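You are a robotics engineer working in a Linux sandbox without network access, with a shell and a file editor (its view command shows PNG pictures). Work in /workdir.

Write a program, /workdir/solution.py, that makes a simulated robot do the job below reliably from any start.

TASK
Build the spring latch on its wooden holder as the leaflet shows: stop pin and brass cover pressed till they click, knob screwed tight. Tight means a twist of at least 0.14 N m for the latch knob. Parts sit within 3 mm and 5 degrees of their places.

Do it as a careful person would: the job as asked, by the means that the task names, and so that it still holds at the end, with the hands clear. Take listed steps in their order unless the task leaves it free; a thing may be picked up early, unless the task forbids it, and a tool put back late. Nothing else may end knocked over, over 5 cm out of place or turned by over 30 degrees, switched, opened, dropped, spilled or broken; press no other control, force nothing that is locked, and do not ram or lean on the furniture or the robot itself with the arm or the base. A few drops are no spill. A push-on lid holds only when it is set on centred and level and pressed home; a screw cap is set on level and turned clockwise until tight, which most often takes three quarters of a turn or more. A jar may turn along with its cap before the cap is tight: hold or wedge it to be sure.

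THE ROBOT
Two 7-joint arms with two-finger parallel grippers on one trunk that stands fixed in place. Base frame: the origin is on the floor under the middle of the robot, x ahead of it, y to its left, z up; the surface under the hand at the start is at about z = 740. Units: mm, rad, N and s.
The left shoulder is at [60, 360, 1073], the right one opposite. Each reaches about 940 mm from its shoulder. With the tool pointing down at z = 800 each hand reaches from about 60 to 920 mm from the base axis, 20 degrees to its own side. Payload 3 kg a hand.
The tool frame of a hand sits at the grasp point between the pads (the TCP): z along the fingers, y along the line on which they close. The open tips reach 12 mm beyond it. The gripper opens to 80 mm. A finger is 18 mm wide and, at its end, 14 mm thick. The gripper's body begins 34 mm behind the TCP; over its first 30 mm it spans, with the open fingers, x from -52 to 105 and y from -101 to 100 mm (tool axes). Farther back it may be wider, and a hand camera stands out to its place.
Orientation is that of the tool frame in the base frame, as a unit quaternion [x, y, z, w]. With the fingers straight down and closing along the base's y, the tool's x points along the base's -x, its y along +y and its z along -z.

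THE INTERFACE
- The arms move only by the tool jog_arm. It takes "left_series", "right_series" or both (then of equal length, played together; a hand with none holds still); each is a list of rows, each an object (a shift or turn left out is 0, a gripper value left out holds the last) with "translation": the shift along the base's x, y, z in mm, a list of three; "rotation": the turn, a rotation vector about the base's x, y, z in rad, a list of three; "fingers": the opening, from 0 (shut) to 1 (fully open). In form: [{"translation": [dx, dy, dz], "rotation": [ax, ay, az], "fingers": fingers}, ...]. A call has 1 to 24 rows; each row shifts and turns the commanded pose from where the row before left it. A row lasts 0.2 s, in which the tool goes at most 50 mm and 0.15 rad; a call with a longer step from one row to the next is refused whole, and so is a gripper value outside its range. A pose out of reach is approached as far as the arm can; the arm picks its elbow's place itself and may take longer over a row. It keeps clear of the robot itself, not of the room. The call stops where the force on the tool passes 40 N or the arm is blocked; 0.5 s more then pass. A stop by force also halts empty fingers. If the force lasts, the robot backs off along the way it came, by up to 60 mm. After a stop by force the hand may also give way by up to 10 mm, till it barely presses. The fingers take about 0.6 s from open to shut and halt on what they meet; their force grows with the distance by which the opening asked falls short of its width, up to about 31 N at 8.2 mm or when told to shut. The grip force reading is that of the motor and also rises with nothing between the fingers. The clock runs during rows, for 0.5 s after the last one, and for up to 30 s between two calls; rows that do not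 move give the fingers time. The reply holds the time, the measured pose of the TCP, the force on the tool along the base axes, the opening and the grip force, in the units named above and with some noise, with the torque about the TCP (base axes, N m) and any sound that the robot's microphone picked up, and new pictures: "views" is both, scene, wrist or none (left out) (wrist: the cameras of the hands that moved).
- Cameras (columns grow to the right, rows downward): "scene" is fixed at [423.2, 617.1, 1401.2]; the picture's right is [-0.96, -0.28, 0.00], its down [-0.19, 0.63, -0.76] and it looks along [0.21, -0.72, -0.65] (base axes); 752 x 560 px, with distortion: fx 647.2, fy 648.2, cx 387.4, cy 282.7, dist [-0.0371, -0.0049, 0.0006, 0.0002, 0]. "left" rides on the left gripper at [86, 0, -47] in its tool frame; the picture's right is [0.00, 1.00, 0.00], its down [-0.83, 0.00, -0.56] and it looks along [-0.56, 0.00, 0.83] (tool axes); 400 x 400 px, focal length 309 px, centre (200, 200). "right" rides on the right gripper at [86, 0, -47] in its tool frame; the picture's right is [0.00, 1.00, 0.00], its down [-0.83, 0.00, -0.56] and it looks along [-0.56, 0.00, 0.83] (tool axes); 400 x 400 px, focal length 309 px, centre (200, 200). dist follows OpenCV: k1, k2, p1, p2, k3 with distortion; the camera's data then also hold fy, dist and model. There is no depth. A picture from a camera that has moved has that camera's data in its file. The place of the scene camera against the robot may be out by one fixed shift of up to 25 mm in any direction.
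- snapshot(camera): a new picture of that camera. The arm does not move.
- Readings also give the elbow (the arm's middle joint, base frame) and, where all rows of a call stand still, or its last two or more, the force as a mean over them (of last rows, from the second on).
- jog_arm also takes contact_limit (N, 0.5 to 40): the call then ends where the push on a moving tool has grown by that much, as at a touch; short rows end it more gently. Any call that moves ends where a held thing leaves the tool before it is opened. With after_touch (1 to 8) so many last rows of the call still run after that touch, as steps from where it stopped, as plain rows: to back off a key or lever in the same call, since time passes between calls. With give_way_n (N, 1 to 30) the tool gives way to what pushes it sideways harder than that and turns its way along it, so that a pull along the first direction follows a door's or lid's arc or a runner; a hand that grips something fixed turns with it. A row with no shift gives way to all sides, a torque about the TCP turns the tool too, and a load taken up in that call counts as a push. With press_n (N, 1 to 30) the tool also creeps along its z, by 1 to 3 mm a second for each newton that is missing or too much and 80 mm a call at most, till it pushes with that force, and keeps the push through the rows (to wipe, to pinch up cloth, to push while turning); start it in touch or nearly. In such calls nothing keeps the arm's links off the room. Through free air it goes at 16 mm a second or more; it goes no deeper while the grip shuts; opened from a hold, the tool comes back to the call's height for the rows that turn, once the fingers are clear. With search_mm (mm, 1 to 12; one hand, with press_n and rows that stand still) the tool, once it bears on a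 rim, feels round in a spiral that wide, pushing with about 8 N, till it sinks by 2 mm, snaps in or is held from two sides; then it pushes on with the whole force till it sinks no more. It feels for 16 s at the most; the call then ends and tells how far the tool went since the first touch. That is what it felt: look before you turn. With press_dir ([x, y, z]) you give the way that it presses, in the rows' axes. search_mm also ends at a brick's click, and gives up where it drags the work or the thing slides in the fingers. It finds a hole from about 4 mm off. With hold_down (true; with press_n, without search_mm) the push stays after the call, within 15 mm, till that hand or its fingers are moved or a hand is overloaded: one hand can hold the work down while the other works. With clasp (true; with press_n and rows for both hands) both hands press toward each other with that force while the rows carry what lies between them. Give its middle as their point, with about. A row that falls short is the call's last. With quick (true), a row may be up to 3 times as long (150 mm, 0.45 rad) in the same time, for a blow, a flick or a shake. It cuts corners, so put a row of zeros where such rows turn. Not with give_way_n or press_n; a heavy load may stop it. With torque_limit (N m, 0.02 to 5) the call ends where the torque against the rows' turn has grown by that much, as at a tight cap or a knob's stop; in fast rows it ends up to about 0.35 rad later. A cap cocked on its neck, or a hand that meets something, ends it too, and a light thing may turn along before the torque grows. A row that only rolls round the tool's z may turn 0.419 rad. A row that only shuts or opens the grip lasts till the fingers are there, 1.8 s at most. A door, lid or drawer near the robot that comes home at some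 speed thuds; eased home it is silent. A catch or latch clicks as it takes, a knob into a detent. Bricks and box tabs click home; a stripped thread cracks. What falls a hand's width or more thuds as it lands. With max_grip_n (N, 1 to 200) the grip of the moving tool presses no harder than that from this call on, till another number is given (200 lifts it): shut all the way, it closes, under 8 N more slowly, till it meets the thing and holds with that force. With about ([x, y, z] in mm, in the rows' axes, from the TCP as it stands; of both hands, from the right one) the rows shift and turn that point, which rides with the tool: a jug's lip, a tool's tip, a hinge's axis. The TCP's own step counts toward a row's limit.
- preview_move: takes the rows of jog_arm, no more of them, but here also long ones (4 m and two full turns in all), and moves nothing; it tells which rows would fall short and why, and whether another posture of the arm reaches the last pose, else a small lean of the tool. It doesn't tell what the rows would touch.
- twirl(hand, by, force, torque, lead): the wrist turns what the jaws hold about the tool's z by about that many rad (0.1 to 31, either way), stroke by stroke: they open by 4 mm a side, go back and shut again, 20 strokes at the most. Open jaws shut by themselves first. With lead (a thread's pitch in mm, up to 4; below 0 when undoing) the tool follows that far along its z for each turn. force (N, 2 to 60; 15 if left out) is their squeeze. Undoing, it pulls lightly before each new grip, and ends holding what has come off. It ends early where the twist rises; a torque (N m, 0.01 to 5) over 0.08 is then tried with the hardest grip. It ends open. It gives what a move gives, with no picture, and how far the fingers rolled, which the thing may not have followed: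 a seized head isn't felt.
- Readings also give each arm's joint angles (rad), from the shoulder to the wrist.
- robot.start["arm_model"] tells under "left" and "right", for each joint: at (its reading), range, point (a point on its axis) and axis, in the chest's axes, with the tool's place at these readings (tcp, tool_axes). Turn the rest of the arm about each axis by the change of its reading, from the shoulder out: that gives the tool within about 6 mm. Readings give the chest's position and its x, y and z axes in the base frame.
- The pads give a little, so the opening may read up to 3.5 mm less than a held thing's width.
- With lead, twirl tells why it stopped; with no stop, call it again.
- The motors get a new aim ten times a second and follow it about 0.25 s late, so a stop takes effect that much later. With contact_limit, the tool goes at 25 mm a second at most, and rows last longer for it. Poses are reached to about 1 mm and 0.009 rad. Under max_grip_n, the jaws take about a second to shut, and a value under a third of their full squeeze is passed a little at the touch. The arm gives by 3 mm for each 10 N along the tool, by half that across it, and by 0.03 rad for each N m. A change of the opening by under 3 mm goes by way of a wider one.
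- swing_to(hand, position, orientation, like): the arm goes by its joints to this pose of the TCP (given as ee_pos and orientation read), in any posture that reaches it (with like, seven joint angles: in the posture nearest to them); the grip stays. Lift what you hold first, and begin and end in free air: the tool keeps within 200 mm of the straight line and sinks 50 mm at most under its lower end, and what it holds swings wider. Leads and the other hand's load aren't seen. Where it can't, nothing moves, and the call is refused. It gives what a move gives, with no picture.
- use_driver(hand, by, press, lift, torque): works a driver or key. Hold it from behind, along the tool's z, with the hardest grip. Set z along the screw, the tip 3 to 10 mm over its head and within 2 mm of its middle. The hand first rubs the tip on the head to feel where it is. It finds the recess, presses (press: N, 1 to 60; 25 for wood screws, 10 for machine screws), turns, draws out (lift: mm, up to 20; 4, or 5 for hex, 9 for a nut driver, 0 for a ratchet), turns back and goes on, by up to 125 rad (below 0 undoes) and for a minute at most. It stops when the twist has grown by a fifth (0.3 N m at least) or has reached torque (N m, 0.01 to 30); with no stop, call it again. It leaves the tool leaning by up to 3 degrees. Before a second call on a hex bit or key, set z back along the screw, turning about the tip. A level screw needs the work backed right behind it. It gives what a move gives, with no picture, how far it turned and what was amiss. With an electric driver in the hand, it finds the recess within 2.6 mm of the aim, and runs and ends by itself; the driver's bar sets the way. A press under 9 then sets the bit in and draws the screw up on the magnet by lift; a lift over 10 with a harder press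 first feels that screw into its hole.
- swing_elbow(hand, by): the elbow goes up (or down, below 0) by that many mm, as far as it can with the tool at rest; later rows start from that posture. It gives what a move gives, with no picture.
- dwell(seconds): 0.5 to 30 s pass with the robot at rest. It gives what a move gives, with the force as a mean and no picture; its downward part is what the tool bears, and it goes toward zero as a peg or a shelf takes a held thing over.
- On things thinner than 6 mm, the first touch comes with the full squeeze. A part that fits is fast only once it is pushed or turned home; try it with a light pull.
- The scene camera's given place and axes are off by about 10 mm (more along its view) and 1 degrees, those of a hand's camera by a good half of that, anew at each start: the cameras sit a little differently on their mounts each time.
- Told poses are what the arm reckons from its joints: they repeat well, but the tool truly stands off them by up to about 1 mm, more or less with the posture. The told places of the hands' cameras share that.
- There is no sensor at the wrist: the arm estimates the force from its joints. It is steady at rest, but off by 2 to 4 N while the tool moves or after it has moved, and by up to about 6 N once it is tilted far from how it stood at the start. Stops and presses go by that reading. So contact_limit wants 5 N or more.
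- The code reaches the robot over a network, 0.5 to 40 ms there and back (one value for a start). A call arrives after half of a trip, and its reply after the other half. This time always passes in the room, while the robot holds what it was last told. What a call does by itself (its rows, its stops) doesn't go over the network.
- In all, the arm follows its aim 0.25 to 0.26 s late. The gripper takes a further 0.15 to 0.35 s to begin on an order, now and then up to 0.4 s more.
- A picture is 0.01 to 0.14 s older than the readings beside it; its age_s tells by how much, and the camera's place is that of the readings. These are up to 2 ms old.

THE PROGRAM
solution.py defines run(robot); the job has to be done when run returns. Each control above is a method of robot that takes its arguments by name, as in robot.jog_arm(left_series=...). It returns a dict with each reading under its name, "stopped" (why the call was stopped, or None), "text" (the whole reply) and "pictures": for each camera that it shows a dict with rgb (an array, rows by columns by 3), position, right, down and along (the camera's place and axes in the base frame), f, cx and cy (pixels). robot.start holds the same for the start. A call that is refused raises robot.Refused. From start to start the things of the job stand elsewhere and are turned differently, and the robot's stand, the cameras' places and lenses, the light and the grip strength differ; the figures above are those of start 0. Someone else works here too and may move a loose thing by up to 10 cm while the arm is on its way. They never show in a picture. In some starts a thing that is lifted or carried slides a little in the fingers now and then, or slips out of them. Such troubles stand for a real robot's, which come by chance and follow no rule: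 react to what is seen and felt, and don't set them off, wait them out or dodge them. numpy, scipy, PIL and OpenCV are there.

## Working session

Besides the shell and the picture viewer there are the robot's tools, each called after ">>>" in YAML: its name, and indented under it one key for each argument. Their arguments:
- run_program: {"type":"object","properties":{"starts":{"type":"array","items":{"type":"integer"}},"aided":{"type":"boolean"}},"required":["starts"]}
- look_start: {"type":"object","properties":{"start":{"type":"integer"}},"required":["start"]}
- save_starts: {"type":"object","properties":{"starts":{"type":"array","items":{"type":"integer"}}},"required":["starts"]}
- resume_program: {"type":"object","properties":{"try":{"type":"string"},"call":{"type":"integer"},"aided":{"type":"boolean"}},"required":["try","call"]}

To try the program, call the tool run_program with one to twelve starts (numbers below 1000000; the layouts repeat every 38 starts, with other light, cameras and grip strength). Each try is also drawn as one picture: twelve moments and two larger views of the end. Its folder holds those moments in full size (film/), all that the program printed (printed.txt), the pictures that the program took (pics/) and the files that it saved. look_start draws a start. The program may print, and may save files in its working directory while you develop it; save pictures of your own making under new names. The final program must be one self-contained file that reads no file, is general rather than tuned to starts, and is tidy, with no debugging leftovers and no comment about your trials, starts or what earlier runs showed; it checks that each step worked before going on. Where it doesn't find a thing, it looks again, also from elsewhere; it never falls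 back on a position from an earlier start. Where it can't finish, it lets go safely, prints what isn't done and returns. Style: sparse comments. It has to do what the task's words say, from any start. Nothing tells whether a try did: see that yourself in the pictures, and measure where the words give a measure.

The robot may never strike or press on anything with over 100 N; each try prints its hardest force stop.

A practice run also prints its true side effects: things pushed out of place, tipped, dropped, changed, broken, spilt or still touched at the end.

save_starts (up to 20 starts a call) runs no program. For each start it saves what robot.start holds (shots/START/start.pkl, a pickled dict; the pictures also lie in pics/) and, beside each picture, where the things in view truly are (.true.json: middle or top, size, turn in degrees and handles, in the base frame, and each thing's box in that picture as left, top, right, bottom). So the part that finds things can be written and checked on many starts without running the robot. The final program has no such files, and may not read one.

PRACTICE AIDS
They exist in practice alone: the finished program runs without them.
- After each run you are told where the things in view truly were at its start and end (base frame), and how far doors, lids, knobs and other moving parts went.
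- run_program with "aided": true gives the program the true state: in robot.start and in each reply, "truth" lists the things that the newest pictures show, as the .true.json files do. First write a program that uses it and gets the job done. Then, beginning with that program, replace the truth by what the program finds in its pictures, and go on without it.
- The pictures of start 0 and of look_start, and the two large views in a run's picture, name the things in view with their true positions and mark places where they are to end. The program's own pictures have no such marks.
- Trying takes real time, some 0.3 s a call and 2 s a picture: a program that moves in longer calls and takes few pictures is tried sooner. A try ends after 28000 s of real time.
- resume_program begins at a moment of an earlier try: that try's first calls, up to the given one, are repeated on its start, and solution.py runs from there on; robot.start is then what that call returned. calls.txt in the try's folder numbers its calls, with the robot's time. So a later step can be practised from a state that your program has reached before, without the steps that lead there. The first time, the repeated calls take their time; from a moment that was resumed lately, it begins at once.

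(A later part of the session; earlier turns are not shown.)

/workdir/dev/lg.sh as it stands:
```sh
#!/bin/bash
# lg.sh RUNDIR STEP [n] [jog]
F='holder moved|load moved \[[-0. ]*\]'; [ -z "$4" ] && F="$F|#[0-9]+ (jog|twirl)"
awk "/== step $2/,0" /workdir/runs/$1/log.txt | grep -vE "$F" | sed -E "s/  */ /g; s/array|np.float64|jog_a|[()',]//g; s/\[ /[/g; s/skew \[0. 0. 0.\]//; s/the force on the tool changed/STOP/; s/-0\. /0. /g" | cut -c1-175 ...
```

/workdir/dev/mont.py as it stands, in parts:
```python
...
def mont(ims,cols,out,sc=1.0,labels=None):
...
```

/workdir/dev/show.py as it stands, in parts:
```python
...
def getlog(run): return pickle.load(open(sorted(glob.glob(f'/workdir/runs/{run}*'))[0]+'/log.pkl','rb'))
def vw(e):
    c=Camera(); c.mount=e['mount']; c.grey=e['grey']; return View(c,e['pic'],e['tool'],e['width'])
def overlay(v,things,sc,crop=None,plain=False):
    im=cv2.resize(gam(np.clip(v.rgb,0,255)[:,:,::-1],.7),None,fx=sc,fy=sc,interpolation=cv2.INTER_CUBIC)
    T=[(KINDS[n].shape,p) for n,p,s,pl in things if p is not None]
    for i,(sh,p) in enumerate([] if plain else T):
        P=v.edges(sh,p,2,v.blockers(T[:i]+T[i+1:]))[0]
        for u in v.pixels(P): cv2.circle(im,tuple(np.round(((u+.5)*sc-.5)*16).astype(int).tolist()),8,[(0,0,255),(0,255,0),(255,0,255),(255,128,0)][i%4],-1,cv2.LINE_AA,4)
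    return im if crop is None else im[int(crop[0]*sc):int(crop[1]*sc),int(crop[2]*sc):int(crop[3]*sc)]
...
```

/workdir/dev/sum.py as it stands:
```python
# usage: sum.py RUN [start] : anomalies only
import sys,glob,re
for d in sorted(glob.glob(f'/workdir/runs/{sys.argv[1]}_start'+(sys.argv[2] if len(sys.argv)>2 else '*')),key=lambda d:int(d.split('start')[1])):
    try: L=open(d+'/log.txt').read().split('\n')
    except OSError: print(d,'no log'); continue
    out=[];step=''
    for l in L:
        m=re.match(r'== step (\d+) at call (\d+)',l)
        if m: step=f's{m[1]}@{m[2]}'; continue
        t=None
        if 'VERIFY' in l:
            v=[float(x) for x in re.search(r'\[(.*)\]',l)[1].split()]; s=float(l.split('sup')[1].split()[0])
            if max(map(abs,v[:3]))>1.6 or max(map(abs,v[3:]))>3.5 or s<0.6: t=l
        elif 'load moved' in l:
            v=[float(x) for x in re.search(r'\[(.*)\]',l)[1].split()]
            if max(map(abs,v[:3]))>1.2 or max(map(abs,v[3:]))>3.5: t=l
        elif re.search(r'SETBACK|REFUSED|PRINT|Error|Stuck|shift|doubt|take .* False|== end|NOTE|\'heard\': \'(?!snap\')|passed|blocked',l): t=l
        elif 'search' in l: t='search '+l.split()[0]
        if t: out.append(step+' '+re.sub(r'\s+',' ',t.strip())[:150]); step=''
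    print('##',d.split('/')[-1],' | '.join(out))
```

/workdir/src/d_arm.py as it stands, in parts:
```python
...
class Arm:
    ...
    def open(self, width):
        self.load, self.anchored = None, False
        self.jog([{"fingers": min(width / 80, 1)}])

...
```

>>> run_program:
  starts: [152,153,155,156,157,161,162,163,164,165,166,167]

```text
start 152: the program ran to its end; ended at 767 s after 440 calls; force stops 0; side effects: none; picture: runs/052_start152/film.png
truly, at the start (base frame, mm): latch plate middle [791.0, 122.0, 749.0], turned 50.0 degrees; nylon guide middle [746.0, 233.0, 753.0], turned -151.0 degrees; nylon guide middle [718.0, -124.0, 753.0], turned 13.0 degrees; coil spring middle [835.0, -35.0, 751.0], turned 177.0 degrees; latch bar middle [605.0, -57.0, 746.0], turned 77.0 degrees; brass cover middle [718.0, -231.0, 754.0], turned -152.0 degrees; latch knob middle [518.0, -52.0, 760.0], turned 59.0 degrees; stop pin middle [590.0, 84.0, 750.0], turned -145.0 degrees; rubber buffer middle [640.0, 349.0, 769.0], turned -90.0 degrees; axle washer middle [690.0, 349.0, 770.0], turned -90.0 degrees; brass bush middle [740.0, 349.0, 773.0], turned -90.0 degrees; rubber buffer middle [640.0, 401.0, 769.0], turned -90.0 degrees; axle washer middle [690.0, 401.0, 770.0], turned -90.0 degrees; axle bolt middle [790.0, 349.0, 765.0], turned -70.0 degrees; nylon wheel middle [548.0, 350.0, 749.0], turned -90.0 degrees; knob board middle [570.0, -215.0, 749.0], turned -90.0 degrees
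truly, at the end (base frame, mm): latch plate middle [705.0, -20.0, 769.0], turned -91.0 degrees; nylon guide middle [706.0, 22.0, 776.0], turned 89.0 degrees; coil spring middle [705.0, -10.0, 776.0], turned 89.0 degrees; latch bar middle [705.0, -26.0, 775.0], turned -91.0 degrees; brass cover middle [705.0, -20.0, 777.0], turned -91.0 degrees; latch knob middle [704.0, -43.0, 796.0], turned -87.0 degrees; stop pin middle [706.0, 42.0, 785.0], turned 167.0 degrees; nylon wheel middle [548.0, 350.0, 749.0], turned -90.0 degrees; nylon wheel middle [540.0, 445.0, 749.0], turned -90.0 degrees; rubber buffer middle [640.0, 349.0, 769.0], turned -90.0 degrees; rubber buffer middle [640.0, 401.0, 769.0], turned -90.0 degrees; knob board middle [570.0, -215.0, 749.0], turned -90.0 degrees; axle washer middle [690.0, 349.0, 770.0], turned -90.0 degrees; axle washer middle [690.0, 401.0, 770.0], turned -90.0 degrees; axle board middle [715.0, 375.0, 756.0], turned -90.0 degrees; brass bush middle [740.0, 349.0, 773.0], turned -90.0 degrees

start 153: the program ran to its end; ended at 744 s after 387 calls; force stops 0; side effects: none; picture: runs/052_start153/film.png
truly, at the start (base frame, mm): latch plate middle [784.0, 175.0, 749.0], turned -27.0 degrees; nylon guide middle [671.0, -25.0, 753.0], turned 85.0 degrees; nylon guide middle [561.0, -55.0, 753.0], turned -88.0 degrees; coil spring middle [655.0, 92.0, 751.0], turned 180.0 degrees; latch bar middle [635.0, 207.0, 746.0], turned -96.0 degrees; brass cover middle [735.0, -96.0, 754.0], turned -151.0 degrees; latch knob middle [823.0, -90.0, 760.0], turned -79.0 degrees; stop pin middle [540.0, -187.0, 750.0], turned 12.0 degrees; rubber buffer middle [690.0, 399.0, 769.0], turned -90.0 degrees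; nylon wheel middle [598.0, 400.0, 749.0], turned -90.0 degrees; axle washer middle [740.0, 399.0, 770.0], turned -90.0 degrees; rubber buffer middle [690.0, 451.0, 769.0], turned -90.0 degrees; knob board middle [620.0, -165.0, 749.0], turned -90.0 degrees; brass bush middle [790.0, 399.0, 773.0], turned -90.0 degrees; axle washer middle [740.0, 451.0, 770.0], turned -90.0 degrees; axle board middle [765.0, 425.0, 756.0], turned -90.0 degrees
truly, at the end (base frame, mm): latch plate middle [755.0, 30.0, 769.0], turned -91.0 degrees; nylon guide middle [755.0, 72.0, 776.0], turned 89.0 degrees; nylon guide middle [754.0, -12.0, 776.0], turned -91.0 degrees; coil spring middle [755.0, 39.0, 776.0], turned 89.0 degrees; latch bar middle [754.0, 25.0, 775.0], turned -91.0 degrees; brass cover middle [755.0, 30.0, 777.0], turned -91.0 degrees; latch knob middle [754.0, 8.0, 796.0], turned 164.0 degrees; stop pin middle [755.0, 93.0, 785.0], turned -17.0 degrees; nylon wheel middle [598.0, 400.0, 749.0], turned -90.0 degrees; nylon wheel middle [590.0, 495.0, 749.0], turned -90.0 degrees; rubber buffer middle [690.0, 399.0, 769.0], turned -90.0 degrees; rubber buffer middle [690.0, 451.0, 769.0], turned -90.0 degrees; knob board middle [620.0, -165.0, 749.0], turned -90.0 degrees; axle washer middle [740.0, 399.0, 770.0], turned -90.0 degrees; axle washer middle [740.0, 451.0, 770.0], turned -90.0 degrees; axle board middle [765.0, 425.0, 756.0], turned -90.0 degrees

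start 155: the program ran to its end; ended at 965 s after 609 calls; force stops 0; side effects: none; picture: runs/052_start155/film.png
truly, at the start (base frame, mm): latch plate middle [706.0, 158.0, 749.0], turned -106.0 degrees; nylon guide middle [574.0, 128.0, 753.0], turned 89.0 degrees; nylon guide middle [535.0, 61.0, 753.0], turned 79.0 degrees; coil spring middle [766.0, 277.0, 751.0], turned 160.0 degrees; latch bar middle [472.0, 172.0, 746.0], turned -90.0 degrees; brass cover middle [489.0, 15.0, 754.0], turned -4.0 degrees; latch knob middle [715.0, -82.0, 760.0], turned -170.0 degrees; stop pin middle [507.0, 142.0, 750.0], turned 46.0 degrees; rubber buffer middle [590.0, 349.0, 769.0], turned -90.0 degrees; knob board middle [520.0, -215.0, 749.0], turned -90.0 degrees; rubber buffer middle [590.0, 401.0, 769.0], turned -90.0 degrees; axle washer middle [640.0, 349.0, 770.0], turned -90.0 degrees; axle washer middle [640.0, 401.0, 770.0], turned -90.0 degrees; nylon wheel middle [498.0, 350.0, 749.0], turned -90.0 degrees; brass bush middle [690.0, 349.0, 773.0], turned -90.0 degrees; brass bush middle [690.0, 401.0, 773.0], turned -90.0 degrees
truly, at the end (base frame, mm): latch plate middle [656.0, -19.0, 769.0], turned -90.0 degrees; nylon guide middle [655.0, -61.0, 776.0], turned 90.0 degrees; nylon guide middle [655.0, 23.0, 776.0], turned 90.0 degrees; coil spring middle [655.0, -9.0, 776.0], turned 90.0 degrees; latch bar middle [655.0, -22.0, 776.0], turned -90.0 degrees; brass cover middle [489.0, 15.0, 754.0], turned -4.0 degrees; latch knob middle [715.0, -82.0, 760.0], turned -170.0 degrees; stop pin middle [520.0, -215.0, 768.0], turned 15.0 degrees; nylon wheel middle [498.0, 350.0, 749.0], turned -90.0 degrees; rubber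 buffer middle [590.0, 349.0, 769.0], turned -90.0 degrees; rubber buffer middle [590.0, 401.0, 769.0], turned -90.0 degrees; knob board middle [520.0, -215.0, 749.0], turned -90.0 degrees; axle washer middle [640.0, 349.0, 770.0], turned -90.0 degrees; axle washer middle [640.0, 401.0, 770.0], turned -90.0 degrees; axle board middle [665.0, 375.0, 756.0], turned -90.0 degrees; brass bush middle [690.0, 349.0, 773.0], turned -90.0 degrees
Stopped: the bar's end is out of reach. Not done: stop pin, cover, knob.

start 156: the program ran to its end; ended at 788 s after 427 calls; force stops 0; side effects: none; picture: runs/052_start156/film.png
truly, at the start (base frame, mm): latch plate middle [791.0, 327.0, 749.0], turned -76.0 degrees; nylon guide middle [647.0, 351.0, 753.0], turned 170.0 degrees; nylon guide middle [670.0, 210.0, 753.0], turned 82.0 degrees; coil spring middle [857.0, -1.0, 751.0], turned -91.0 degrees; latch bar middle [810.0, 225.0, 746.0], turned -3.0 degrees; brass cover middle [724.0, -92.0, 754.0], turned -120.0 degrees; latch knob middle [533.0, 23.0, 760.0], turned -116.0 degrees; stop pin middle [589.0, 42.0, 750.0], turned -42.0 degrees; nylon wheel middle [598.0, 450.0, 749.0], turned -90.0 degrees; rubber buffer middle [690.0, 449.0, 769.0], turned -90.0 degrees; rubber buffer middle [690.0, 501.0, 769.0], turned -90.0 degrees; knob board middle [620.0, -115.0, 749.0], turned -90.0 degrees; nylon wheel middle [590.0, 545.0, 749.0], turned -90.0 degrees; axle washer middle [740.0, 449.0, 770.0], turned -90.0 degrees; axle washer middle [740.0, 501.0, 770.0], turned -90.0 degrees; brass bush middle [790.0, 449.0, 773.0], turned -90.0 degrees
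truly, at the end (base frame, mm): latch plate middle [755.0, 80.0, 769.0], turned -91.0 degrees; nylon guide middle [754.0, 38.0, 776.0], turned 89.0 degrees; coil spring middle [755.0, 90.0, 776.0], turned 89.0 degrees; latch bar middle [755.0, 74.0, 775.0], turned -92.0 degrees; brass cover middle [755.0, 80.0, 777.0], turned -91.0 degrees; latch knob middle [755.0, 57.0, 796.0], turned 119.0 degrees; stop pin middle [757.0, 142.0, 785.0], turned -87.0 degrees; nylon wheel middle [598.0, 450.0, 749.0], turned -90.0 degrees; nylon wheel middle [590.0, 545.0, 749.0], turned -90.0 degrees; rubber buffer middle [690.0, 449.0, 769.0], turned -90.0 degrees; rubber buffer middle [690.0, 501.0, 769.0], turned -90.0 degrees; axle washer middle [740.0, 449.0, 770.0], turned -90.0 degrees; knob board middle [620.0, -115.0, 749.0], turned -90.0 degrees; axle washer middle [740.0, 501.0, 770.0], turned -90.0 degrees; axle board middle [765.0, 475.0, 756.0], turned -90.0 degrees; brass bush middle [790.0, 449.0, 773.0], turned -90.0 degrees

start 157: the program ran to its end; ended at 629 s after 341 calls; force stops 0; side effects: none; picture: runs/052_start157/film.png
truly, at the start (base frame, mm): latch plate middle [722.0, 49.0, 749.0], turned -94.0 degrees; nylon guide middle [420.0, 22.0, 753.0], turned -137.0 degrees; nylon guide middle [424.0, -110.0, 753.0], turned 6.0 degrees; coil spring middle [451.0, 77.0, 751.0], turned 3.0 degrees; latch bar middle [670.0, -246.0, 746.0], turned -119.0 degrees; brass cover middle [541.0, -76.0, 754.0], turned -98.0 degrees; latch knob middle [582.0, -318.0, 760.0], turned 118.0 degrees; stop pin middle [665.0, -385.0, 750.0], turned -151.0 degrees; knob board middle [520.0, -315.0, 749.0], turned -90.0 degrees; rubber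 buffer middle [590.0, 249.0, 769.0], turned -90.0 degrees; axle washer middle [640.0, 249.0, 770.0], turned -90.0 degrees; brass bush middle [690.0, 249.0, 773.0], turned -90.0 degrees; rubber buffer middle [590.0, 301.0, 769.0], turned -90.0 degrees; nylon wheel middle [498.0, 250.0, 749.0], turned -90.0 degrees; axle washer middle [640.0, 301.0, 770.0], turned -90.0 degrees; brass bush middle [690.0, 301.0, 773.0], turned -90.0 degrees
truly, at the end (base frame, mm): latch plate middle [655.0, -120.0, 769.0], turned -91.0 degrees; nylon guide middle [656.0, -78.0, 776.0], turned -91.0 degrees; nylon guide middle [654.0, -162.0, 776.0], turned 89.0 degrees; coil spring middle [655.0, -109.0, 776.0], turned -91.0 degrees; latch bar middle [654.0, -124.0, 775.0], turned -91.0 degrees; brass cover middle [655.0, -120.0, 777.0], turned -91.0 degrees; latch knob middle [654.0, -141.0, 796.0], turned 8.0 degrees; stop pin middle [656.0, -57.0, 786.0], turned -139.0 degrees; nylon wheel middle [490.0, 345.0, 749.0], turned -90.0 degrees; knob board middle [520.0, -315.0, 749.0], turned -90.0 degrees; nylon wheel middle [498.0, 250.0, 749.0], turned -90.0 degrees; rubber buffer middle [590.0, 301.0, 769.0], turned -90.0 degrees; rubber buffer middle [590.0, 249.0, 769.0], turned -90.0 degrees; axle washer middle [640.0, 301.0, 770.0], turned -90.0 degrees; axle washer middle [640.0, 249.0, 770.0], turned -90.0 degrees; brass bush middle [690.0, 301.0, 773.0], turned -90.0 degrees

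start 161: the program ran to its end; ended at 678 s after 343 calls; force stops 0; side effects: none; picture: runs/052_start161/film.png
truly, at the start (base frame, mm): latch plate middle [838.0, 3.0, 749.0], turned -72.0 degrees; nylon guide middle [572.0, 39.0, 753.0], turned -21.0 degrees; nylon guide middle [716.0, -250.0, 753.0], turned 164.0 degrees; coil spring middle [694.0, -39.0, 751.0], turned 91.0 degrees; latch bar middle [598.0, -84.0, 746.0], turned 70.0 degrees; brass cover middle [631.0, -215.0, 754.0], turned -13.0 degrees; latch knob middle [706.0, 26.0, 760.0], turned -120.0 degrees; stop pin middle [844.0, -199.0, 750.0], turned -143.0 degrees; rubber buffer middle [690.0, 249.0, 769.0], turned -90.0 degrees; axle washer middle [740.0, 249.0, 770.0], turned -90.0 degrees; rubber buffer middle [690.0, 301.0, 769.0], turned -90.0 degrees; nylon wheel middle [598.0, 250.0, 749.0], turned -90.0 degrees; axle washer middle [740.0, 301.0, 770.0], turned -90.0 degrees; brass bush middle [790.0, 249.0, 773.0], turned -90.0 degrees; brass bush middle [790.0, 301.0, 773.0], turned -90.0 degrees; axle board middle [765.0, 275.0, 756.0], turned -90.0 degrees
truly, at the end (base frame, mm): latch plate middle [755.0, -120.0, 769.0], turned -91.0 degrees; nylon guide middle [755.0, -78.0, 776.0], turned 90.0 degrees; nylon guide middle [755.0, -162.0, 776.0], turned -91.0 degrees; coil spring middle [755.0, -109.0, 776.0], turned 89.0 degrees; latch bar middle [755.0, -125.0, 775.0], turned -90.0 degrees; brass cover middle [755.0, -120.0, 777.0], turned -91.0 degrees; latch knob middle [755.0, -142.0, 796.0], turned 84.0 degrees; stop pin middle [755.0, -57.0, 785.0], turned -145.0 degrees; nylon wheel middle [590.0, 345.0, 749.0], turned -90.0 degrees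; knob board middle [620.0, -315.0, 749.0], turned -90.0 degrees; nylon wheel middle [598.0, 250.0, 749.0], turned -90.0 degrees; rubber buffer middle [690.0, 301.0, 769.0], turned -90.0 degrees; rubber buffer middle [690.0, 249.0, 769.0], turned -90.0 degrees; axle washer middle [740.0, 301.0, 770.0], turned -90.0 degrees; axle washer middle [740.0, 249.0, 770.0], turned -90.0 degrees; axle board middle [765.0, 275.0, 756.0], turned -90.0 degrees

start 162: the program ran to its end; ended at 814 s after 418 calls; force stops 0; side effects: none; picture: runs/052_start162/film.png
truly, at the start (base frame, mm): latch plate middle [763.0, 77.0, 749.0], turned 110.0 degrees; nylon guide middle [717.0, -37.0, 753.0], turned -36.0 degrees; nylon guide middle [595.0, 72.0, 753.0], turned 125.0 degrees; coil spring middle [647.0, -25.0, 751.0], turned 26.0 degrees; latch bar middle [551.0, -80.0, 746.0], turned 78.0 degrees; brass cover middle [776.0, -243.0, 754.0], turned 76.0 degrees; latch knob middle [669.0, -233.0, 760.0], turned -74.0 degrees; stop pin middle [895.0, -213.0, 750.0], turned -148.0 degrees; knob board middle [620.0, -315.0, 749.0], turned -90.0 degrees; nylon wheel middle [598.0, 250.0, 749.0], turned -90.0 degrees; rubber buffer middle [690.0, 249.0, 769.0], turned -90.0 degrees; rubber buffer middle [690.0, 301.0, 769.0], turned -90.0 degrees; axle washer middle [740.0, 249.0, 770.0], turned -90.0 degrees; nylon wheel middle [590.0, 345.0, 749.0], turned -90.0 degrees; axle washer middle [740.0, 301.0, 770.0], turned -90.0 degrees; brass bush middle [790.0, 249.0, 773.0], turned -90.0 degrees
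truly, at the end (base frame, mm): latch plate middle [755.0, -120.0, 769.0], turned -91.0 degrees; nylon guide middle [755.0, -79.0, 776.0], turned 89.0 degrees; nylon guide middle [754.0, -162.0, 776.0], turned 89.0 degrees; coil spring middle [755.0, -111.0, 776.0], turned 89.0 degrees; latch bar middle [754.0, -126.0, 775.0], turned -91.0 degrees; brass cover middle [755.0, -120.0, 777.0], turned -91.0 degrees; latch knob middle [754.0, -143.0, 796.0], turned 160.0 degrees; stop pin middle [755.0, -58.0, 785.0], turned -146.0 degrees; nylon wheel middle [590.0, 345.0, 749.0], turned -90.0 degrees; knob board middle [620.0, -315.0, 749.0], turned -90.0 degrees; nylon wheel middle [598.0, 250.0, 749.0], turned -90.0 degrees; rubber buffer middle [690.0, 301.0, 769.0], turned -90.0 degrees; rubber buffer middle [690.0, 249.0, 769.0], turned -90.0 degrees; axle washer middle [740.0, 301.0, 770.0], turned -90.0 degrees; axle washer middle [740.0, 249.0, 770.0], turned -90.0 degrees; axle board middle [765.0, 275.0, 756.0], turned -90.0 degrees

start 163: the program ran to its end; ended at 2020 s after 1462 calls; force stops 0; side effects: sb bar on the floor; picture: runs/052_start163/film.png
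truly, at the start (base frame, mm): latch plate middle [729.0, 268.0, 749.0], turned 56.0 degrees; nylon guide middle [812.0, 133.0, 753.0], turned 125.0 degrees; nylon guide middle [651.0, 51.0, 753.0], turned 32.0 degrees; coil spring middle [591.0, 78.0, 751.0], turned -93.0 degrees; latch bar middle [495.0, 316.0, 746.0], turned 106.0 degrees; brass cover middle [700.0, -46.0, 754.0], turned 2.0 degrees; latch knob middle [606.0, 280.0, 760.0], turned 89.0 degrees; stop pin middle [820.0, -189.0, 750.0], turned -162.0 degrees; nylon wheel middle [548.0, 450.0, 749.0], turned -90.0 degrees; nylon wheel middle [540.0, 545.0, 749.0], turned -90.0 degrees; rubber buffer middle [640.0, 449.0, 769.0], turned -90.0 degrees; rubber buffer middle [640.0, 501.0, 769.0], turned -90.0 degrees; knob board middle [570.0, -115.0, 749.0], turned -90.0 degrees; axle washer middle [690.0, 449.0, 770.0], turned -90.0 degrees; axle washer middle [690.0, 501.0, 770.0], turned -90.0 degrees; axle board middle [715.0, 475.0, 756.0], turned -90.0 degrees
truly, at the end (base frame, mm): latch plate middle [705.0, 80.0, 769.0], turned -90.0 degrees; nylon guide middle [705.0, 123.0, 776.0], turned 90.0 degrees; nylon guide middle [705.0, 39.0, 776.0], turned -90.0 degrees; coil spring middle [705.0, 89.0, 776.0], turned -88.0 degrees; latch bar middle [470.0, -307.0, 6.0], turned -163.0 degrees; brass cover middle [550.0, 23.0, 754.0], turned 0.0 degrees; latch knob middle [606.0, 280.0, 760.0], turned 89.0 degrees; stop pin middle [820.0, -189.0, 750.0], turned -162.0 degrees; nylon wheel middle [548.0, 450.0, 749.0], turned -90.0 degrees; rubber buffer middle [640.0, 449.0, 769.0], turned -90.0 degrees; nylon wheel middle [540.0, 545.0, 749.0], turned -90.0 degrees; rubber buffer middle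 [640.0, 501.0, 769.0], turned -90.0 degrees; axle washer middle [690.0, 449.0, 770.0], turned -90.0 degrees; axle washer middle [690.0, 501.0, 770.0], turned -90.0 degrees; knob board middle [570.0, -115.0, 749.0], turned -90.0 degrees; brass bush middle [740.0, 449.0, 773.0], turned -90.0 degrees
Stopped: the bar wasn't gripped well. Not done: bar, stop pin, cover, knob.

start 164: the program ran to its end; ended at 600 s after 316 calls; force stops 0; side effects: none; picture: runs/052_start164/film.png
truly, at the start (base frame, mm): latch plate middle [834.0, 193.0, 749.0], turned 30.0 degrees; nylon guide middle [734.0, 41.0, 753.0], turned 77.0 degrees; nylon guide middle [782.0, 99.0, 753.0], turned -16.0 degrees; coil spring middle [570.0, 158.0, 751.0], turned -180.0 degrees; latch bar middle [620.0, -28.0, 746.0], turned -76.0 degrees; brass cover middle [824.0, -252.0, 754.0], turned -65.0 degrees; latch knob middle [709.0, -239.0, 760.0], turned 122.0 degrees; stop pin middle [673.0, -7.0, 750.0], turned -10.0 degrees; nylon wheel middle [598.0, 300.0, 749.0], turned -90.0 degrees; nylon wheel middle [590.0, 395.0, 749.0], turned -90.0 degrees; knob board middle [620.0, -265.0, 749.0], turned -90.0 degrees; rubber buffer middle [690.0, 299.0, 769.0], turned -90.0 degrees; rubber buffer middle [690.0, 351.0, 769.0], turned -90.0 degrees; axle washer middle [740.0, 299.0, 770.0], turned -90.0 degrees; axle washer middle [740.0, 351.0, 770.0], turned -90.0 degrees; brass bush middle [790.0, 299.0, 773.0], turned -90.0 degrees
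truly, at the end (base frame, mm): latch plate middle [755.0, -70.0, 769.0], turned -91.0 degrees; nylon guide middle [754.0, -112.0, 776.0], turned 89.0 degrees; nylon guide middle [756.0, -28.0, 776.0], turned -91.0 degrees; coil spring middle [756.0, -61.0, 776.0], turned -91.0 degrees; latch bar middle [755.0, -76.0, 775.0], turned -91.0 degrees; brass cover middle [755.0, -70.0, 777.0], turned -91.0 degrees; latch knob middle [754.0, -93.0, 796.0], turned 0.0 degrees; stop pin middle [756.0, -9.0, 785.0], turned -53.0 degrees; nylon wheel middle [590.0, 395.0, 749.0], turned -90.0 degrees; nylon wheel middle [598.0, 300.0, 749.0], turned -90.0 degrees; knob board middle [620.0, -265.0, 749.0], turned -90.0 degrees; rubber buffer middle [690.0, 351.0, 769.0], turned -90.0 degrees; rubber buffer middle [690.0, 299.0, 769.0], turned -90.0 degrees; axle washer middle [740.0, 351.0, 770.0], turned -90.0 degrees; axle washer middle [740.0, 299.0, 770.0], turned -90.0 degrees; axle board middle [765.0, 325.0, 756.0], turned -90.0 degrees

start 165: the program ran to its end; ended at 789 s after 421 calls; force stops 0; side effects: none; picture: runs/052_start165/film.png
truly, at the start (base frame, mm): latch plate middle [668.0, 172.0, 749.0], turned 174.0 degrees; nylon guide middle [775.0, 138.0, 753.0], turned -88.0 degrees; nylon guide middle [877.0, -105.0, 753.0], turned 152.0 degrees; coil spring middle [756.0, 54.0, 751.0], turned 173.0 degrees; latch bar middle [609.0, -22.0, 746.0], turned 29.0 degrees; brass cover middle [804.0, -211.0, 754.0], turned -172.0 degrees; latch knob middle [629.0, -133.0, 760.0], turned 134.0 degrees; stop pin middle [604.0, -345.0, 750.0], turned 131.0 degrees; knob board middle [620.0, -265.0, 749.0], turned -90.0 degrees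; rubber buffer middle [690.0, 299.0, 769.0], turned -90.0 degrees; nylon wheel middle [598.0, 300.0, 749.0], turned -90.0 degrees; axle washer middle [740.0, 299.0, 770.0], turned -90.0 degrees; rubber buffer middle [690.0, 351.0, 769.0], turned -90.0 degrees; axle washer middle [740.0, 351.0, 770.0], turned -90.0 degrees; brass bush middle [790.0, 299.0, 773.0], turned -90.0 degrees; nylon wheel middle [590.0, 395.0, 749.0], turned -90.0 degrees
truly, at the end (base frame, mm): latch plate middle [755.0, -70.0, 769.0], turned -91.0 degrees; nylon guide middle [756.0, -28.0, 776.0], turned -91.0 degrees; nylon guide middle [754.0, -112.0, 776.0], turned -91.0 degrees; coil spring middle [755.0, -61.0, 776.0], turned -92.0 degrees; latch bar middle [755.0, -75.0, 775.0], turned -92.0 degrees; brass cover middle [755.0, -70.0, 777.0], turned -91.0 degrees; latch knob middle [754.0, -92.0, 796.0], turned -8.0 degrees; stop pin middle [757.0, -7.0, 785.0], turned 100.0 degrees; nylon wheel middle [590.0, 395.0, 749.0], turned -90.0 degrees; nylon wheel middle [598.0, 300.0, 749.0], turned -90.0 degrees; knob board middle [620.0, -265.0, 749.0], turned -90.0 degrees; rubber buffer middle [690.0, 351.0, 769.0], turned -90.0 degrees; rubber buffer middle [690.0, 299.0, 769.0], turned -90.0 degrees; axle washer middle [740.0, 351.0, 770.0], turned -90.0 degrees; axle washer middle [740.0, 299.0, 770.0], turned -90.0 degrees; axle board middle [765.0, 325.0, 756.0], turned -90.0 degrees

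start 166: the program ran to its end; ended at 662 s after 473 calls; force stops 0; side effects: none; picture: runs/052_start166/film.png
truly, at the start (base frame, mm): latch plate middle [845.0, 167.0, 749.0], turned -69.0 degrees; nylon guide middle [617.0, 233.0, 753.0], turned -76.0 degrees; nylon guide middle [750.0, 182.0, 753.0], turned -3.0 degrees; coil spring middle [747.0, 116.0, 751.0], turned -3.0 degrees; latch bar middle [638.0, 113.0, 746.0], turned -133.0 degrees; brass cover middle [616.0, -2.0, 754.0], turned -167.0 degrees; latch knob middle [711.0, -153.0, 760.0], turned 5.0 degrees; stop pin middle [536.0, -140.0, 750.0], turned -159.0 degrees; knob board middle [620.0, -165.0, 749.0], turned -90.0 degrees; nylon wheel middle [598.0, 400.0, 749.0], turned -90.0 degrees; rubber buffer middle [690.0, 399.0, 769.0], turned -90.0 degrees; rubber buffer middle [690.0, 451.0, 769.0], turned -90.0 degrees; axle washer middle [740.0, 399.0, 770.0], turned -90.0 degrees; axle washer middle [740.0, 451.0, 770.0], turned -90.0 degrees; brass bush middle [790.0, 399.0, 773.0], turned -90.0 degrees; axle board middle [765.0, 425.0, 756.0], turned -90.0 degrees
truly, at the end (base frame, mm): latch plate middle [755.0, 30.0, 769.0], turned -90.0 degrees; nylon guide middle [755.0, 73.0, 776.0], turned -90.0 degrees; nylon guide middle [755.0, -11.0, 776.0], turned -90.0 degrees; coil spring middle [756.0, 40.0, 776.0], turned -90.0 degrees; latch bar middle [755.0, 25.0, 776.0], turned -90.0 degrees; brass cover middle [755.0, 30.0, 777.0], turned -90.0 degrees; latch knob middle [757.0, -57.0, 751.0], turned 31.0 degrees; stop pin middle [756.0, 93.0, 785.0], turned 167.0 degrees; knob board middle [620.0, -165.0, 749.0], turned -90.0 degrees; axle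 washer middle [740.0, 399.0, 770.0], turned -90.0 degrees; axle board middle [765.0, 425.0, 756.0], turned -90.0 degrees; brass bush middle [790.0, 399.0, 773.0], turned -90.0 degrees
Stopped: the knob doesn't get tight. Not done: knob.

start 167: the program ran to its end; ended at 559 s after 286 calls; force stops 0; side effects: none; picture: runs/052_start167/film.png
truly, at the start (base frame, mm): latch plate middle [580.0, 87.0, 749.0], turned 4.0 degrees; nylon guide middle [740.0, -101.0, 753.0], turned -15.0 degrees; nylon guide middle [391.0, -7.0, 753.0], turned -178.0 degrees; coil spring middle [596.0, 243.0, 751.0], turned 83.0 degrees; latch bar middle [585.0, -132.0, 746.0], turned 147.0 degrees; brass cover middle [724.0, -228.0, 754.0], turned -20.0 degrees; latch knob middle [515.0, -19.0, 760.0], turned 176.0 degrees; stop pin middle [386.0, -171.0, 750.0], turned 46.0 degrees; brass bush middle [640.0, 349.0, 773.0], turned -90.0 degrees; axle washer middle [590.0, 349.0, 770.0], turned -90.0 degrees; rubber buffer middle [540.0, 349.0, 769.0], turned -90.0 degrees; axle bolt middle [690.0, 349.0, 765.0], turned -70.0 degrees; brass bush middle [640.0, 401.0, 773.0], turned -90.0 degrees; axle washer middle [590.0, 401.0, 770.0], turned -90.0 degrees; rubber buffer middle [540.0, 401.0, 769.0], turned -90.0 degrees; axle board middle [615.0, 375.0, 756.0], turned -90.0 degrees
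truly, at the end (base frame, mm): latch plate middle [605.0, -20.0, 769.0], turned -91.0 degrees; nylon guide middle [604.0, -62.0, 776.0], turned 89.0 degrees; nylon guide middle [606.0, 22.0, 776.0], turned -91.0 degrees; coil spring middle [605.0, -10.0, 776.0], turned 89.0 degrees; latch bar middle [605.0, -26.0, 775.0], turned -91.0 degrees; brass cover middle [605.0, -20.0, 777.0], turned -90.0 degrees; latch knob middle [605.0, -43.0, 796.0], turned 21.0 degrees; stop pin middle [607.0, 42.0, 785.0], turned 29.0 degrees; nylon wheel middle [448.0, 350.0, 749.0], turned -90.0 degrees; rubber buffer middle [540.0, 349.0, 769.0], turned -90.0 degrees; rubber buffer middle [540.0, 401.0, 769.0], turned -90.0 degrees; nylon wheel middle [440.0, 445.0, 749.0], turned -90.0 degrees; axle washer middle [590.0, 349.0, 770.0], turned -90.0 degrees; axle washer middle [590.0, 401.0, 770.0], turned -90.0 degrees; knob board middle [470.0, -215.0, 749.0], turned -90.0 degrees; brass bush middle [640.0, 349.0, 773.0], turned -90.0 degrees
```

```bash
cd /workdir; for s in 155 163 166; do python dev/sum.py 052 $s | cut -c1-1100; done; echo; dev/lg.sh 052_start155 5 22 | cut -c1-170
```

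```text
## 052_start155 s1@19 take plate False moved [ 0.1 0.6 -0.2 0.3] rates [0.95, -0.09] |  SETBACK #48 the plate slipped out of the fingers | s2@84 SETBACK #103 the guide slipped out of the fingers | s2@105 v40 load moved [ 0.2 0.1 2.3 0. -0.1 -0.1] rate 0.54 |  search #139 | s6@246 SETBACK #261 the bar's end is out of reach | s6@268 SETBACK #290 the bar's end is out of reach | s6@297 SETBACK #318 the bar's end is out of reach | s6@325 SETBACK #347 the bar's end is out of reach |  SETBACK #352 the stop pin slipped out of the fingers | s6@353 shift stop pin True [ 519.9 -215. 768. ] |  SETBACK #403 the bar's end is out of reach | s6@410 SETBACK #434 the stop pin slipped out of the fingers | s6@436 SETBACK #459 the bar's end is out of reach | s6@466 SETBACK #489 the bar's end is out of reach | s6@496 SETBACK #522 the bar's end is out of reach |  SETBACK #527 the stop pin slipped out of the fingers | s6@528 shift stop pin True [518.8 -65.1 750. ] |  shift stop pin True [ 519.9 -215. 768. ] |  SETBACK #599 the bar's end is out of reach |  PRINT Stopped: the bar's end is out of reach. Not do
## 052_start163 s2@43 v23 load moved [-0.1 0. 1.8 -0.1 0.2 -0. ] rate 0.86 | s5@124 shift cover True [549.9 23.7 754. ] |  shift bar True [549.9 193.7 746. ] |  NOTE unwind right [ 0.2 -0.5 -0.3 2.7 -0.1 0.9 0.1] [-0.5 -0.5 0.6 2.7 0.3 0.9 -0.3] [ 430.9 -359.3 1000.5] |  NOTE unwind right [-0.5 -0.5 0.6 2.7 0.3 0.9 -0.3] [-0.5 -0.5 0.6 2.7 0.3 0.9 -0.3] [ 430.9 -359.2 1000.6] |  take bar False moved [0. 0. 0. 0.] rates [-0.02] |  shift bar True [549.8 193.6 746. ] |  shift bar True [549.9 193.7 746. ] |  NOTE unwind right [-0.5 -0.5 0.6 2.7 0.3 0.9 -0.3] [-0.5 -0.5 0.6 2.7 0.3 0.9 -0.3] [ 430.9 -359.1 1000.6] |  NOTE unwind right [-0.5 -0.5 0.6 2.7 0.3 0.9 -0.3] [-0.5 -0.5 0.6 2.7 0.3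 0.9 -0.3] [ 430.9 -359.2 1000.6] |  shift bar True [549.9 193.7 746. ] |  NOTE unwind right [-0.5 -0.5 0.6 2.7 0.3 0.9 -0.3] [-0.5 -0.5 0.6 2.7 0.3 0.9 -0.3] [ 431. -358.9 1000.6] |  NOTE unwind right [-0.5 -0.5 0.6 2.7 0.3 0.9 -0.3] [-0.5 -0.5 0.6 2.7 0.3 0.9 -0.3] [ 430.6 -358.9 1000.5] |  shift bar True [549.9 193.7 746. ] |  NOTE unwind right [-0.5 -0.5 0.6 2.7 0.3 0.9 -0.3] [-0.5 -0.5 0.6 2.7 0.3 0
## 052_start166 s2@43 search #67 | s3@70 v29 load moved [-0.2 -0. 1.4 0. 0.5 0.2] rate 0.60 | s4@91 shift spring True [598.8 184.3 751. ] | s5@144 SETBACK #160 the bar slipped out of the fingers | s5@162 shift bar True [608.8 94.3 746. ] | s8@299 PRINT Stopped: the knob doesn't get tight. Not done: knob. |  == end call 473 clock 661.5 cpu 63

== step 5 at call 213 clock 332.1 [0.1 0.9 0.5] [0.1 -0.5 -0.1]
 plan bar [472.4 172. 746. ] tilt 0 2.4 right lean [0. -0.] [0.1 0. ] yaw 90 90 open 23.8  at [60.  0.  7.5] to [656.6 -83.9 782.2]
 take bar True moved [-0.1 0. 0. -0.3] rates [0.88 0.86]
 v60 load moved [0.1 0. -0.1 0.1 0. 0.1] rate 0.55
 hover leave [193.7 0.2 42.6]
 VERIFY v62 bar [-1. -0.4 0.9 0.1 -0.7 0.1] sup 0.94 348
 cpu 0
== step 6 at call 246 clock 375.6 [-0.4 -0.5 0.4] [0.2 0.7 0.2]
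 plan stop pin [507.8 142.5 750. ] tilt 0 2.3 left lean [0. -0.] [0.1 0. ] yaw -45 -90 open 25.5  at [0.  0.  20.5] to [655.9 44.4 795. ]
 take stop pin True moved [-0.7 0.1 0. -0.9] rates [0.97 0.98]
 SETBACK #261 the bars end is out of reach
== step 6 at call 268 clock 409.3 [-0.1 0.5 0.4] [0. -0.5 0. ]
 stock stop pin:[508 144 750]
 inspect stop pin True [507.1 143.5 750. ] tilt 0 v70 tip 0 res [0.99 507 143 750]
 plan stop pin [507.1 143.5 750. ] tilt 0 2.3 left lean [0. 0.] [0.1 0. ] yaw -48 -90 open 25.5  at [0.  0.  20.5] to [655.3 46.4 794.8]
 take stop pin True moved [0.4 0.3 0. -1.1] rates [0.97 0.96]
 SETBACK #290 the bars end is out of reach
== step 6 at call 297 clock 452.9 [-0.1 0.5 0.5] [0. -0.5 0. ]
 stock stop pin:[508 144 750]
 inspect stop pin True [507.6 143.8 750. ] tilt 0 v78 tip 0 res [1.0 508 144 750]
 plan stop pin [507.6 143.8 750. ] tilt 0 2.3 left lean [0. 0.] [0.1 0. ] yaw -45 -90 open 25.5  at [0.  0.  20.5] to [655.4 46.6 794.5]
 take stop pin True moved [0.5 0.2 0. 0. ] rates [0.97 0.97]
```

```bash
cd /workdir; dev/lg.sh 052_start166 8 32 j | cut -c1-190; echo; dev/lg.sh 052_start163 5 40 | cut -c1-170
```

```text
== step 8 at call 299 clock 464.6 [-2.2 -1.2 2.3] [1.3 -1.2 -1.2]
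 plan knob [708.7 -154. 760. ] tilt 0 2.9 right lean [0. 0.] [-0.1 0. ] yaw 44 120 open 39.6  at [0.  0.  33.3] to [755.3 7.2 808.3]
 #308  r {contac: 7} [184.8 -44.7 32.9] F [-0.5 -0.6 -0.6] w 40.0 
 #309  r {max_gr: 60} [184.7 -44.8 31.7] F [-0.4 0. -0.5] w 27.3 
 take knob True moved [1. -1.1 -0.1 0.7] rates [0.82 0.76]
 hover leave [21.3 0.4 67. ]
 hover leave [22. 0.3 67. ]
 #347  r {contac: 6} [86.1 -1.5 86.2] F [0.7 0.5 -0.4] w 27.3 
 #348  r {contac: 6} [93.5 5.5 75.3] F [0.6 0. -0.9] w 27.3 
 #349  r {press_: 6} [93.8 5. 65.2] F [-0.1 0.2 0.3] w 27.3 
 #350  r {press_: 6} [95.1 5.1 61.3] F [0.5 -0.8 0.2] w 27.3 
 #362 twirl r {by: 11 force: 15 torque: 0.18 lead: 1} [91.2 3.3 63.9] F [0.6 -0.2 0.2] w 0.6 T-0.17 {fingers rolled: 0.0 strokes: 0} the jaws are shut and hold no
 #374 twirl r {by: 11 force: 15 torque: 0.18 lead: 1} [87.6 1.7 65. ] F [0.2 1.3 0.8] w 0.0 T-0.05 {fingers rolled: 0.0 strokes: 0} the jaws are shut and hold no
 #386 twirl r {by: 11 force: 15 torque: 0.18 lead: 1} [87.5 1.8 65.1] F [0.1 0.9 0.4] w 0.0 T-0.13 {fingers rolled: 0.0 strokes: 0} the jaws are shut and hold no
 #398 twirl r {by: 11 force: 15 torque: 0.18 lead: 1} [84.5 0.6 65.1] F [0. 0.4 -0.5] w 0.0 T-0.16 {fingers rolled: 0.0 strokes: 0} the jaws are shut and hold no
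 #410 twirl r {by: 11 force: 15 torque: 0.18 lead: 1} [84.5 0.6 65.1] F [0.1 0.4 -0.7] w 0.0 T-0.19 {fingers rolled: 0.0 strokes: 0} the jaws are shut and hold no
 #422 twirl r {by: 11 force: 15 torque: 0.18 lead: 1} [81.8 -1.7 65.9] F [0.8 0.8 0.2] w 0.0 T-0.18 {fingers rolled: 0.0 strokes: 0} the jaws are shut and hold no
 #434 twirl r {by: 11 force: 15 torque: 0.18 lead: 1} [82. -1.3 66.4] F [0.2 0.4 -0.8] w 0.0 T-0.11 {fingers rolled: 0.0 strokes: 0} the jaws are shut and hold no
 #446 twirl r {by: 11 force: 15 torque: 0.18 lead: 1} [82. -1.3 66.4] F [0.2 0.7 -1. ] w 0.0 T-0.13 {fingers rolled: 0.0 strokes: 0} the jaws are shut and hold no
 #458 twirl r {by: 11 force: 15 torque: 0.18 lead: 1} [82. -1.3 66.4] F [0.8 0.8 -0.9] w 0.9 T-0.10 {fingers rolled: 0.0 strokes: 0} the jaws are shut and hold no
 #470 twirl r {by: 11 force: 15 torque: 0.18 lead: 1} [82. -1.3 66.4] F [0.5 0.9 -0.9] w 0.0 T-0.16 {fingers rolled: 0.0 strokes: 0} the jaws are shut and hold no
PRINT Stopped: the knob doesnt get tight. Not done: knob.
== end call 473 clock 661.5 cpu 63

== step 5 at call 124 clock 208.6 [0. 0.9 0.5] [0.1 -0.5 -0.1]
 plan bar [495.7 315.6 746. ] tilt 0 None
 inspect bar True [495.7 315.6 746. ] tilt 0 v39 tip 0 res [0.82 496 316 746]
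 plan bar [495.7 315.6 746. ] tilt 0 None
 inspect cover True [701. -45.8 754. ] tilt 0 v41 tip 0 res [0.81 701 -46 754]
 plan bar [495.7 315.6 746. ] tilt 0 None
 plan cover [701. -45.8 754. ] tilt 0 1.5 right lean [0. -0.] [0. -0.] yaw 3 0 open 49.5  at [0. 0. 20.] to [549.9 23.7 760. ]
 take cover True moved [0. -0.8 0.1 -0.1] rates [0.87 0.89]
 shift cover True [549.9 23.7 754. ]
 plan bar [495.7 315.6 746. ] tilt 0 None
 plan bar [495.7 315.6 746. ] tilt 0 1.8 left lean [0. 0.] [0. -0.] yaw -74 -60 open 23.8  at [60.  0.  7.5] to [519.9 245.7 753.5]
 take bar True moved [-0.3 0.3 0. 0. ] rates [0.87 0.91]
 shift bar True [549.9 193.7 746. ]
 preview: right hand would fall short: row 6 8 row 6: the arm would meet the other arm; short by 15.0 mm and 0.017 rad; another posture of the arm reaches the last pose
 #177 swing r {positi: [430.6 -359.2 1000.5] orient: [0.001 1.0 0.002 0.0] like: [0.461 0.387 0.063 1.491 -0.024 1.264 0.527]} [439.3 -274.3 259.9] F [0.6 -1.2 2. ] w 43.
 NOTE unwind right [0.2 -0.5 -0.3 2.7 -0.1 0.9 0.1] [-0.5 -0.5 0.6 2.7 0.3 0.9 -0.3] [430.9 -359.3 1000.5]
 preview: right hand would fall short: row 6 8 row 6: the arm would meet the other arm; short by 4.0 mm and 0.0 rad; another posture of the arm reaches the last pose
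 plan bar [549.9 193.7 746. ] tilt 0 None
 inspect bar True [549.8 193.6 746. ] tilt 0 v51 tip 0 res [0.81 550 194 746]
 preview: right hand would fall short: row 8 row 8: the arm would meet the other arm; short by 10.0 mm and 0.0 rad; another posture of the arm reaches the last pose
 #186 swing r {positi: [430.9 -359.0 1000.6] orient: [0.0 1.0 0.002 0.0] like: [0.461 0.387 0.063 1.491 -0.024 1.264 0.527]} [439.2 -274.3 260. ] F [0.5 -0.4 1.9] w 43.4 
 NOTE unwind right [-0.5 -0.5 0.6 2.7 0.3 0.9 -0.3] [-0.5 -0.5 0.6 2.7 0.3 0.9 -0.3] [430.9 -359.2 1000.6]
 preview: right hand would fall short: row 8 row 8: the arm would meet the other arm; short by 10.0 mm and 0.0 rad; another posture of the arm reaches the last pose
 plan bar [549.8 193.6 746. ] tilt 0 None
 plan bar [549.8 193.6 746. ] tilt 0 1.7 left lean [0. 0.] [0. -0.] yaw -60 -60 open 23.8  at [60.  0.  7.5] to [519.9 245.7 753.5]
 take bar False moved [0. 0. 0. 0.] rates [-0.02]
 shift bar True [549.8 193.6 746. ]
 stock bar:[609 213 746]
 inspect bar True [608.9 212.6 746. ] tilt 0 v55 tip 0 res [0.82 609 213 746]
 plan bar [608.9 212.6 746. ] tilt 0 None
 plan bar [608.9 212.6 746. ] tilt 0 2.8 left lean [0. 0.] [0. -0.] yaw -60 -60 open 23.8  at [0.  0.  7.5] to [549.9 193.7 753.5]
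 take bar True moved [-0.4 0. -0.1 0.1] rates [0.84 0.8]
 shift bar True [549.9 193.7 746. ]
 preview: right hand would fall short: row 8 row 8: the arm would meet the other arm; short by 10.0 mm and 0.0 rad; another posture of the arm reaches the last pose
 #218 swing r {positi: [430.9 -359.1 1000.6] orient: [0.0 1.0 0.002 0.0] like: [0.461 0.387 0.063 1.491 -0.024 1.264 0.527]} [439.1 -274.3 260. ] F [-1.4 -1.3 0.9] w 43.4
 NOTE unwind right [-0.5 -0.5 0.6 2.7 0.3 0.9 -0.3] [-0.5 -0.5 0.6 2.7 0.3 0.9 -0.3] [430.9 -359.1 1000.6]
 preview: right hand would fall short: row 8 row 8: the arm would meet the other arm; short by 10.0 mm and 0.0 rad; another posture of the arm reaches the last pose
 plan bar [549.9 193.7 746. ] tilt 0 None
 inspect bar True [550.5 194.2 746. ] tilt 0 v61 tip 0 res [0.79 550 194 746]
 preview: right hand would fall short: row 6 8 row 6: the arm would meet the other arm; short by 4.0 mm and 0.0 rad; another posture of the arm reaches the last pose
```

```bash
cd /workdir; python - <<'E'
exec(open('dev/show.py').read().split("if __name__")[0])
ims=[];lab=[]
for r,idx in (('052_start155',(3,5,0,6)),('052_start163',(3,5,0,6)),('052_start167',(3,5,0,6))):
    L=getlog(r)['log']
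    for i in idx: ims.append(overlay(vw(L[i]),[],0.8,None,True)); lab.append(f"{r[-3:]} {L[i]['side'][0]} {L[i]['tool'][:2,3].round()}")
mont(ims,4,'dev/v.png',1,lab)
E
for d in runs/052_*; do grep "== step" $d/log.txt | sed -E 's/.*clock [0-9.]+ //; s/ +/ /g; s/\[ /[/g' | awk '{gsub(/[\[\]]/,""); printf "%s/%s ", $1,$4}' | cut -c1-150; echo; done; grep -n "thud\|hand_over\|NOTE h" runs/052_start163/log.txt | head -5 | cut -c1-200
```

```text
0.2/-0. -0.3/0.6 0.1/0.2 0./0.2 -0.6/0.3 -0.6/0.6 -0.6/0.7 -0.1/0.6 0.1/0.5 -0.6/0.5 

0.1/0.2 -0.3/0.6 0.1/0.3 0.1/0.3 -0.4/0.5 0.1/0.4 -0.7/0.5 -0.7/0.7 -0.4/0.4 -0.1/0.4 0.1/0.3 

-0./0.2 -0.4/0.7 -0.6/0.7 -0.6/0.5 -0.6/0.6 0./0.1 0.2/0.1 0.1/0.1 -0.4/0.2 -0.1/-0. -0.1/-0. -0.2/-0. -0.3/-0. 0.6/0.3 0.4/0.7 0.5/1. 0.5/1. 0.5/1. 

-0.1/0.5 0./0.5 0.3/0.5 0.2/0.5 0.3/0.5 0.1/0.5 -0.7/0.4 -0.2/0.4 -0.1/0.2 

0.3/0. -0.2/0.5 0.4/0.3 -0.1/0.3 -0.1/0.2 0.3/0.1 -0.4/0.2 0.2/0.3 -0.4/0.6 

0.2/0.2 -0./0.1 0.5/0.5 0.5/0.2 0.5/0.1 0.5/0.1 0.5/0.5 0.5/0.2 0.3/0.4 

0.2/0.1 -0./0.1 -0.4/0.2 -0.4/0.3 -0.4/0.1 -0.3/-0. -0.3/0.3 0.2/0.1 -0.4/0.3 

-0.2/0.5 -0.1/0.4 -0./0.1 -0.1/0.1 0.3/0.1 -0./0.1 0.8/-0.5 2.2/-0.5 2.2/-0.5 2.2/-0.5 2.2/-0.5 2.2/-0.5 2.3/-0.5 1.2/2.9 1.2/1.2 

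0.1/0.1 -0./0.5 0.3/0.3 0.4/0.3 -0.1/0.3 -0.1/0.4 -0.1/0.2 0.2/0.1 -0.5/0.3 

0.2/0. 0./0.5 0./0. 0.4/-0.3 0.1/-0. -0.1/0.4 -0.1/-0.1 -0.1/-0.1 0.2/0.1 -0.3/0.3 

0.2/0.4 -0.3/0.6 0.1/0.4 0.1/0.4 0.3/0.4 0.2/0.4 -0.2/0.5 -0.8/0.7 -2.3/2.8 -2.2/1.3 

0.2/0. -0.4/0.1 -0./-0.2 -0.6/0. -0.6/-0.1 0.1/-0.6 -0.5/-0.4 -0.1/-0.5 -0.6/-0.2 

726:  NOTE hand_over True [549.9 193.7 746. ]
753:      #1422 jog_a l {} [-220.1 -254.9  233.5] F [-0.9  0.9  0.1] w 49.7  {'heard': 'thud'} 
761:  NOTE hand_over False [903.9 153.2 746. ]
```

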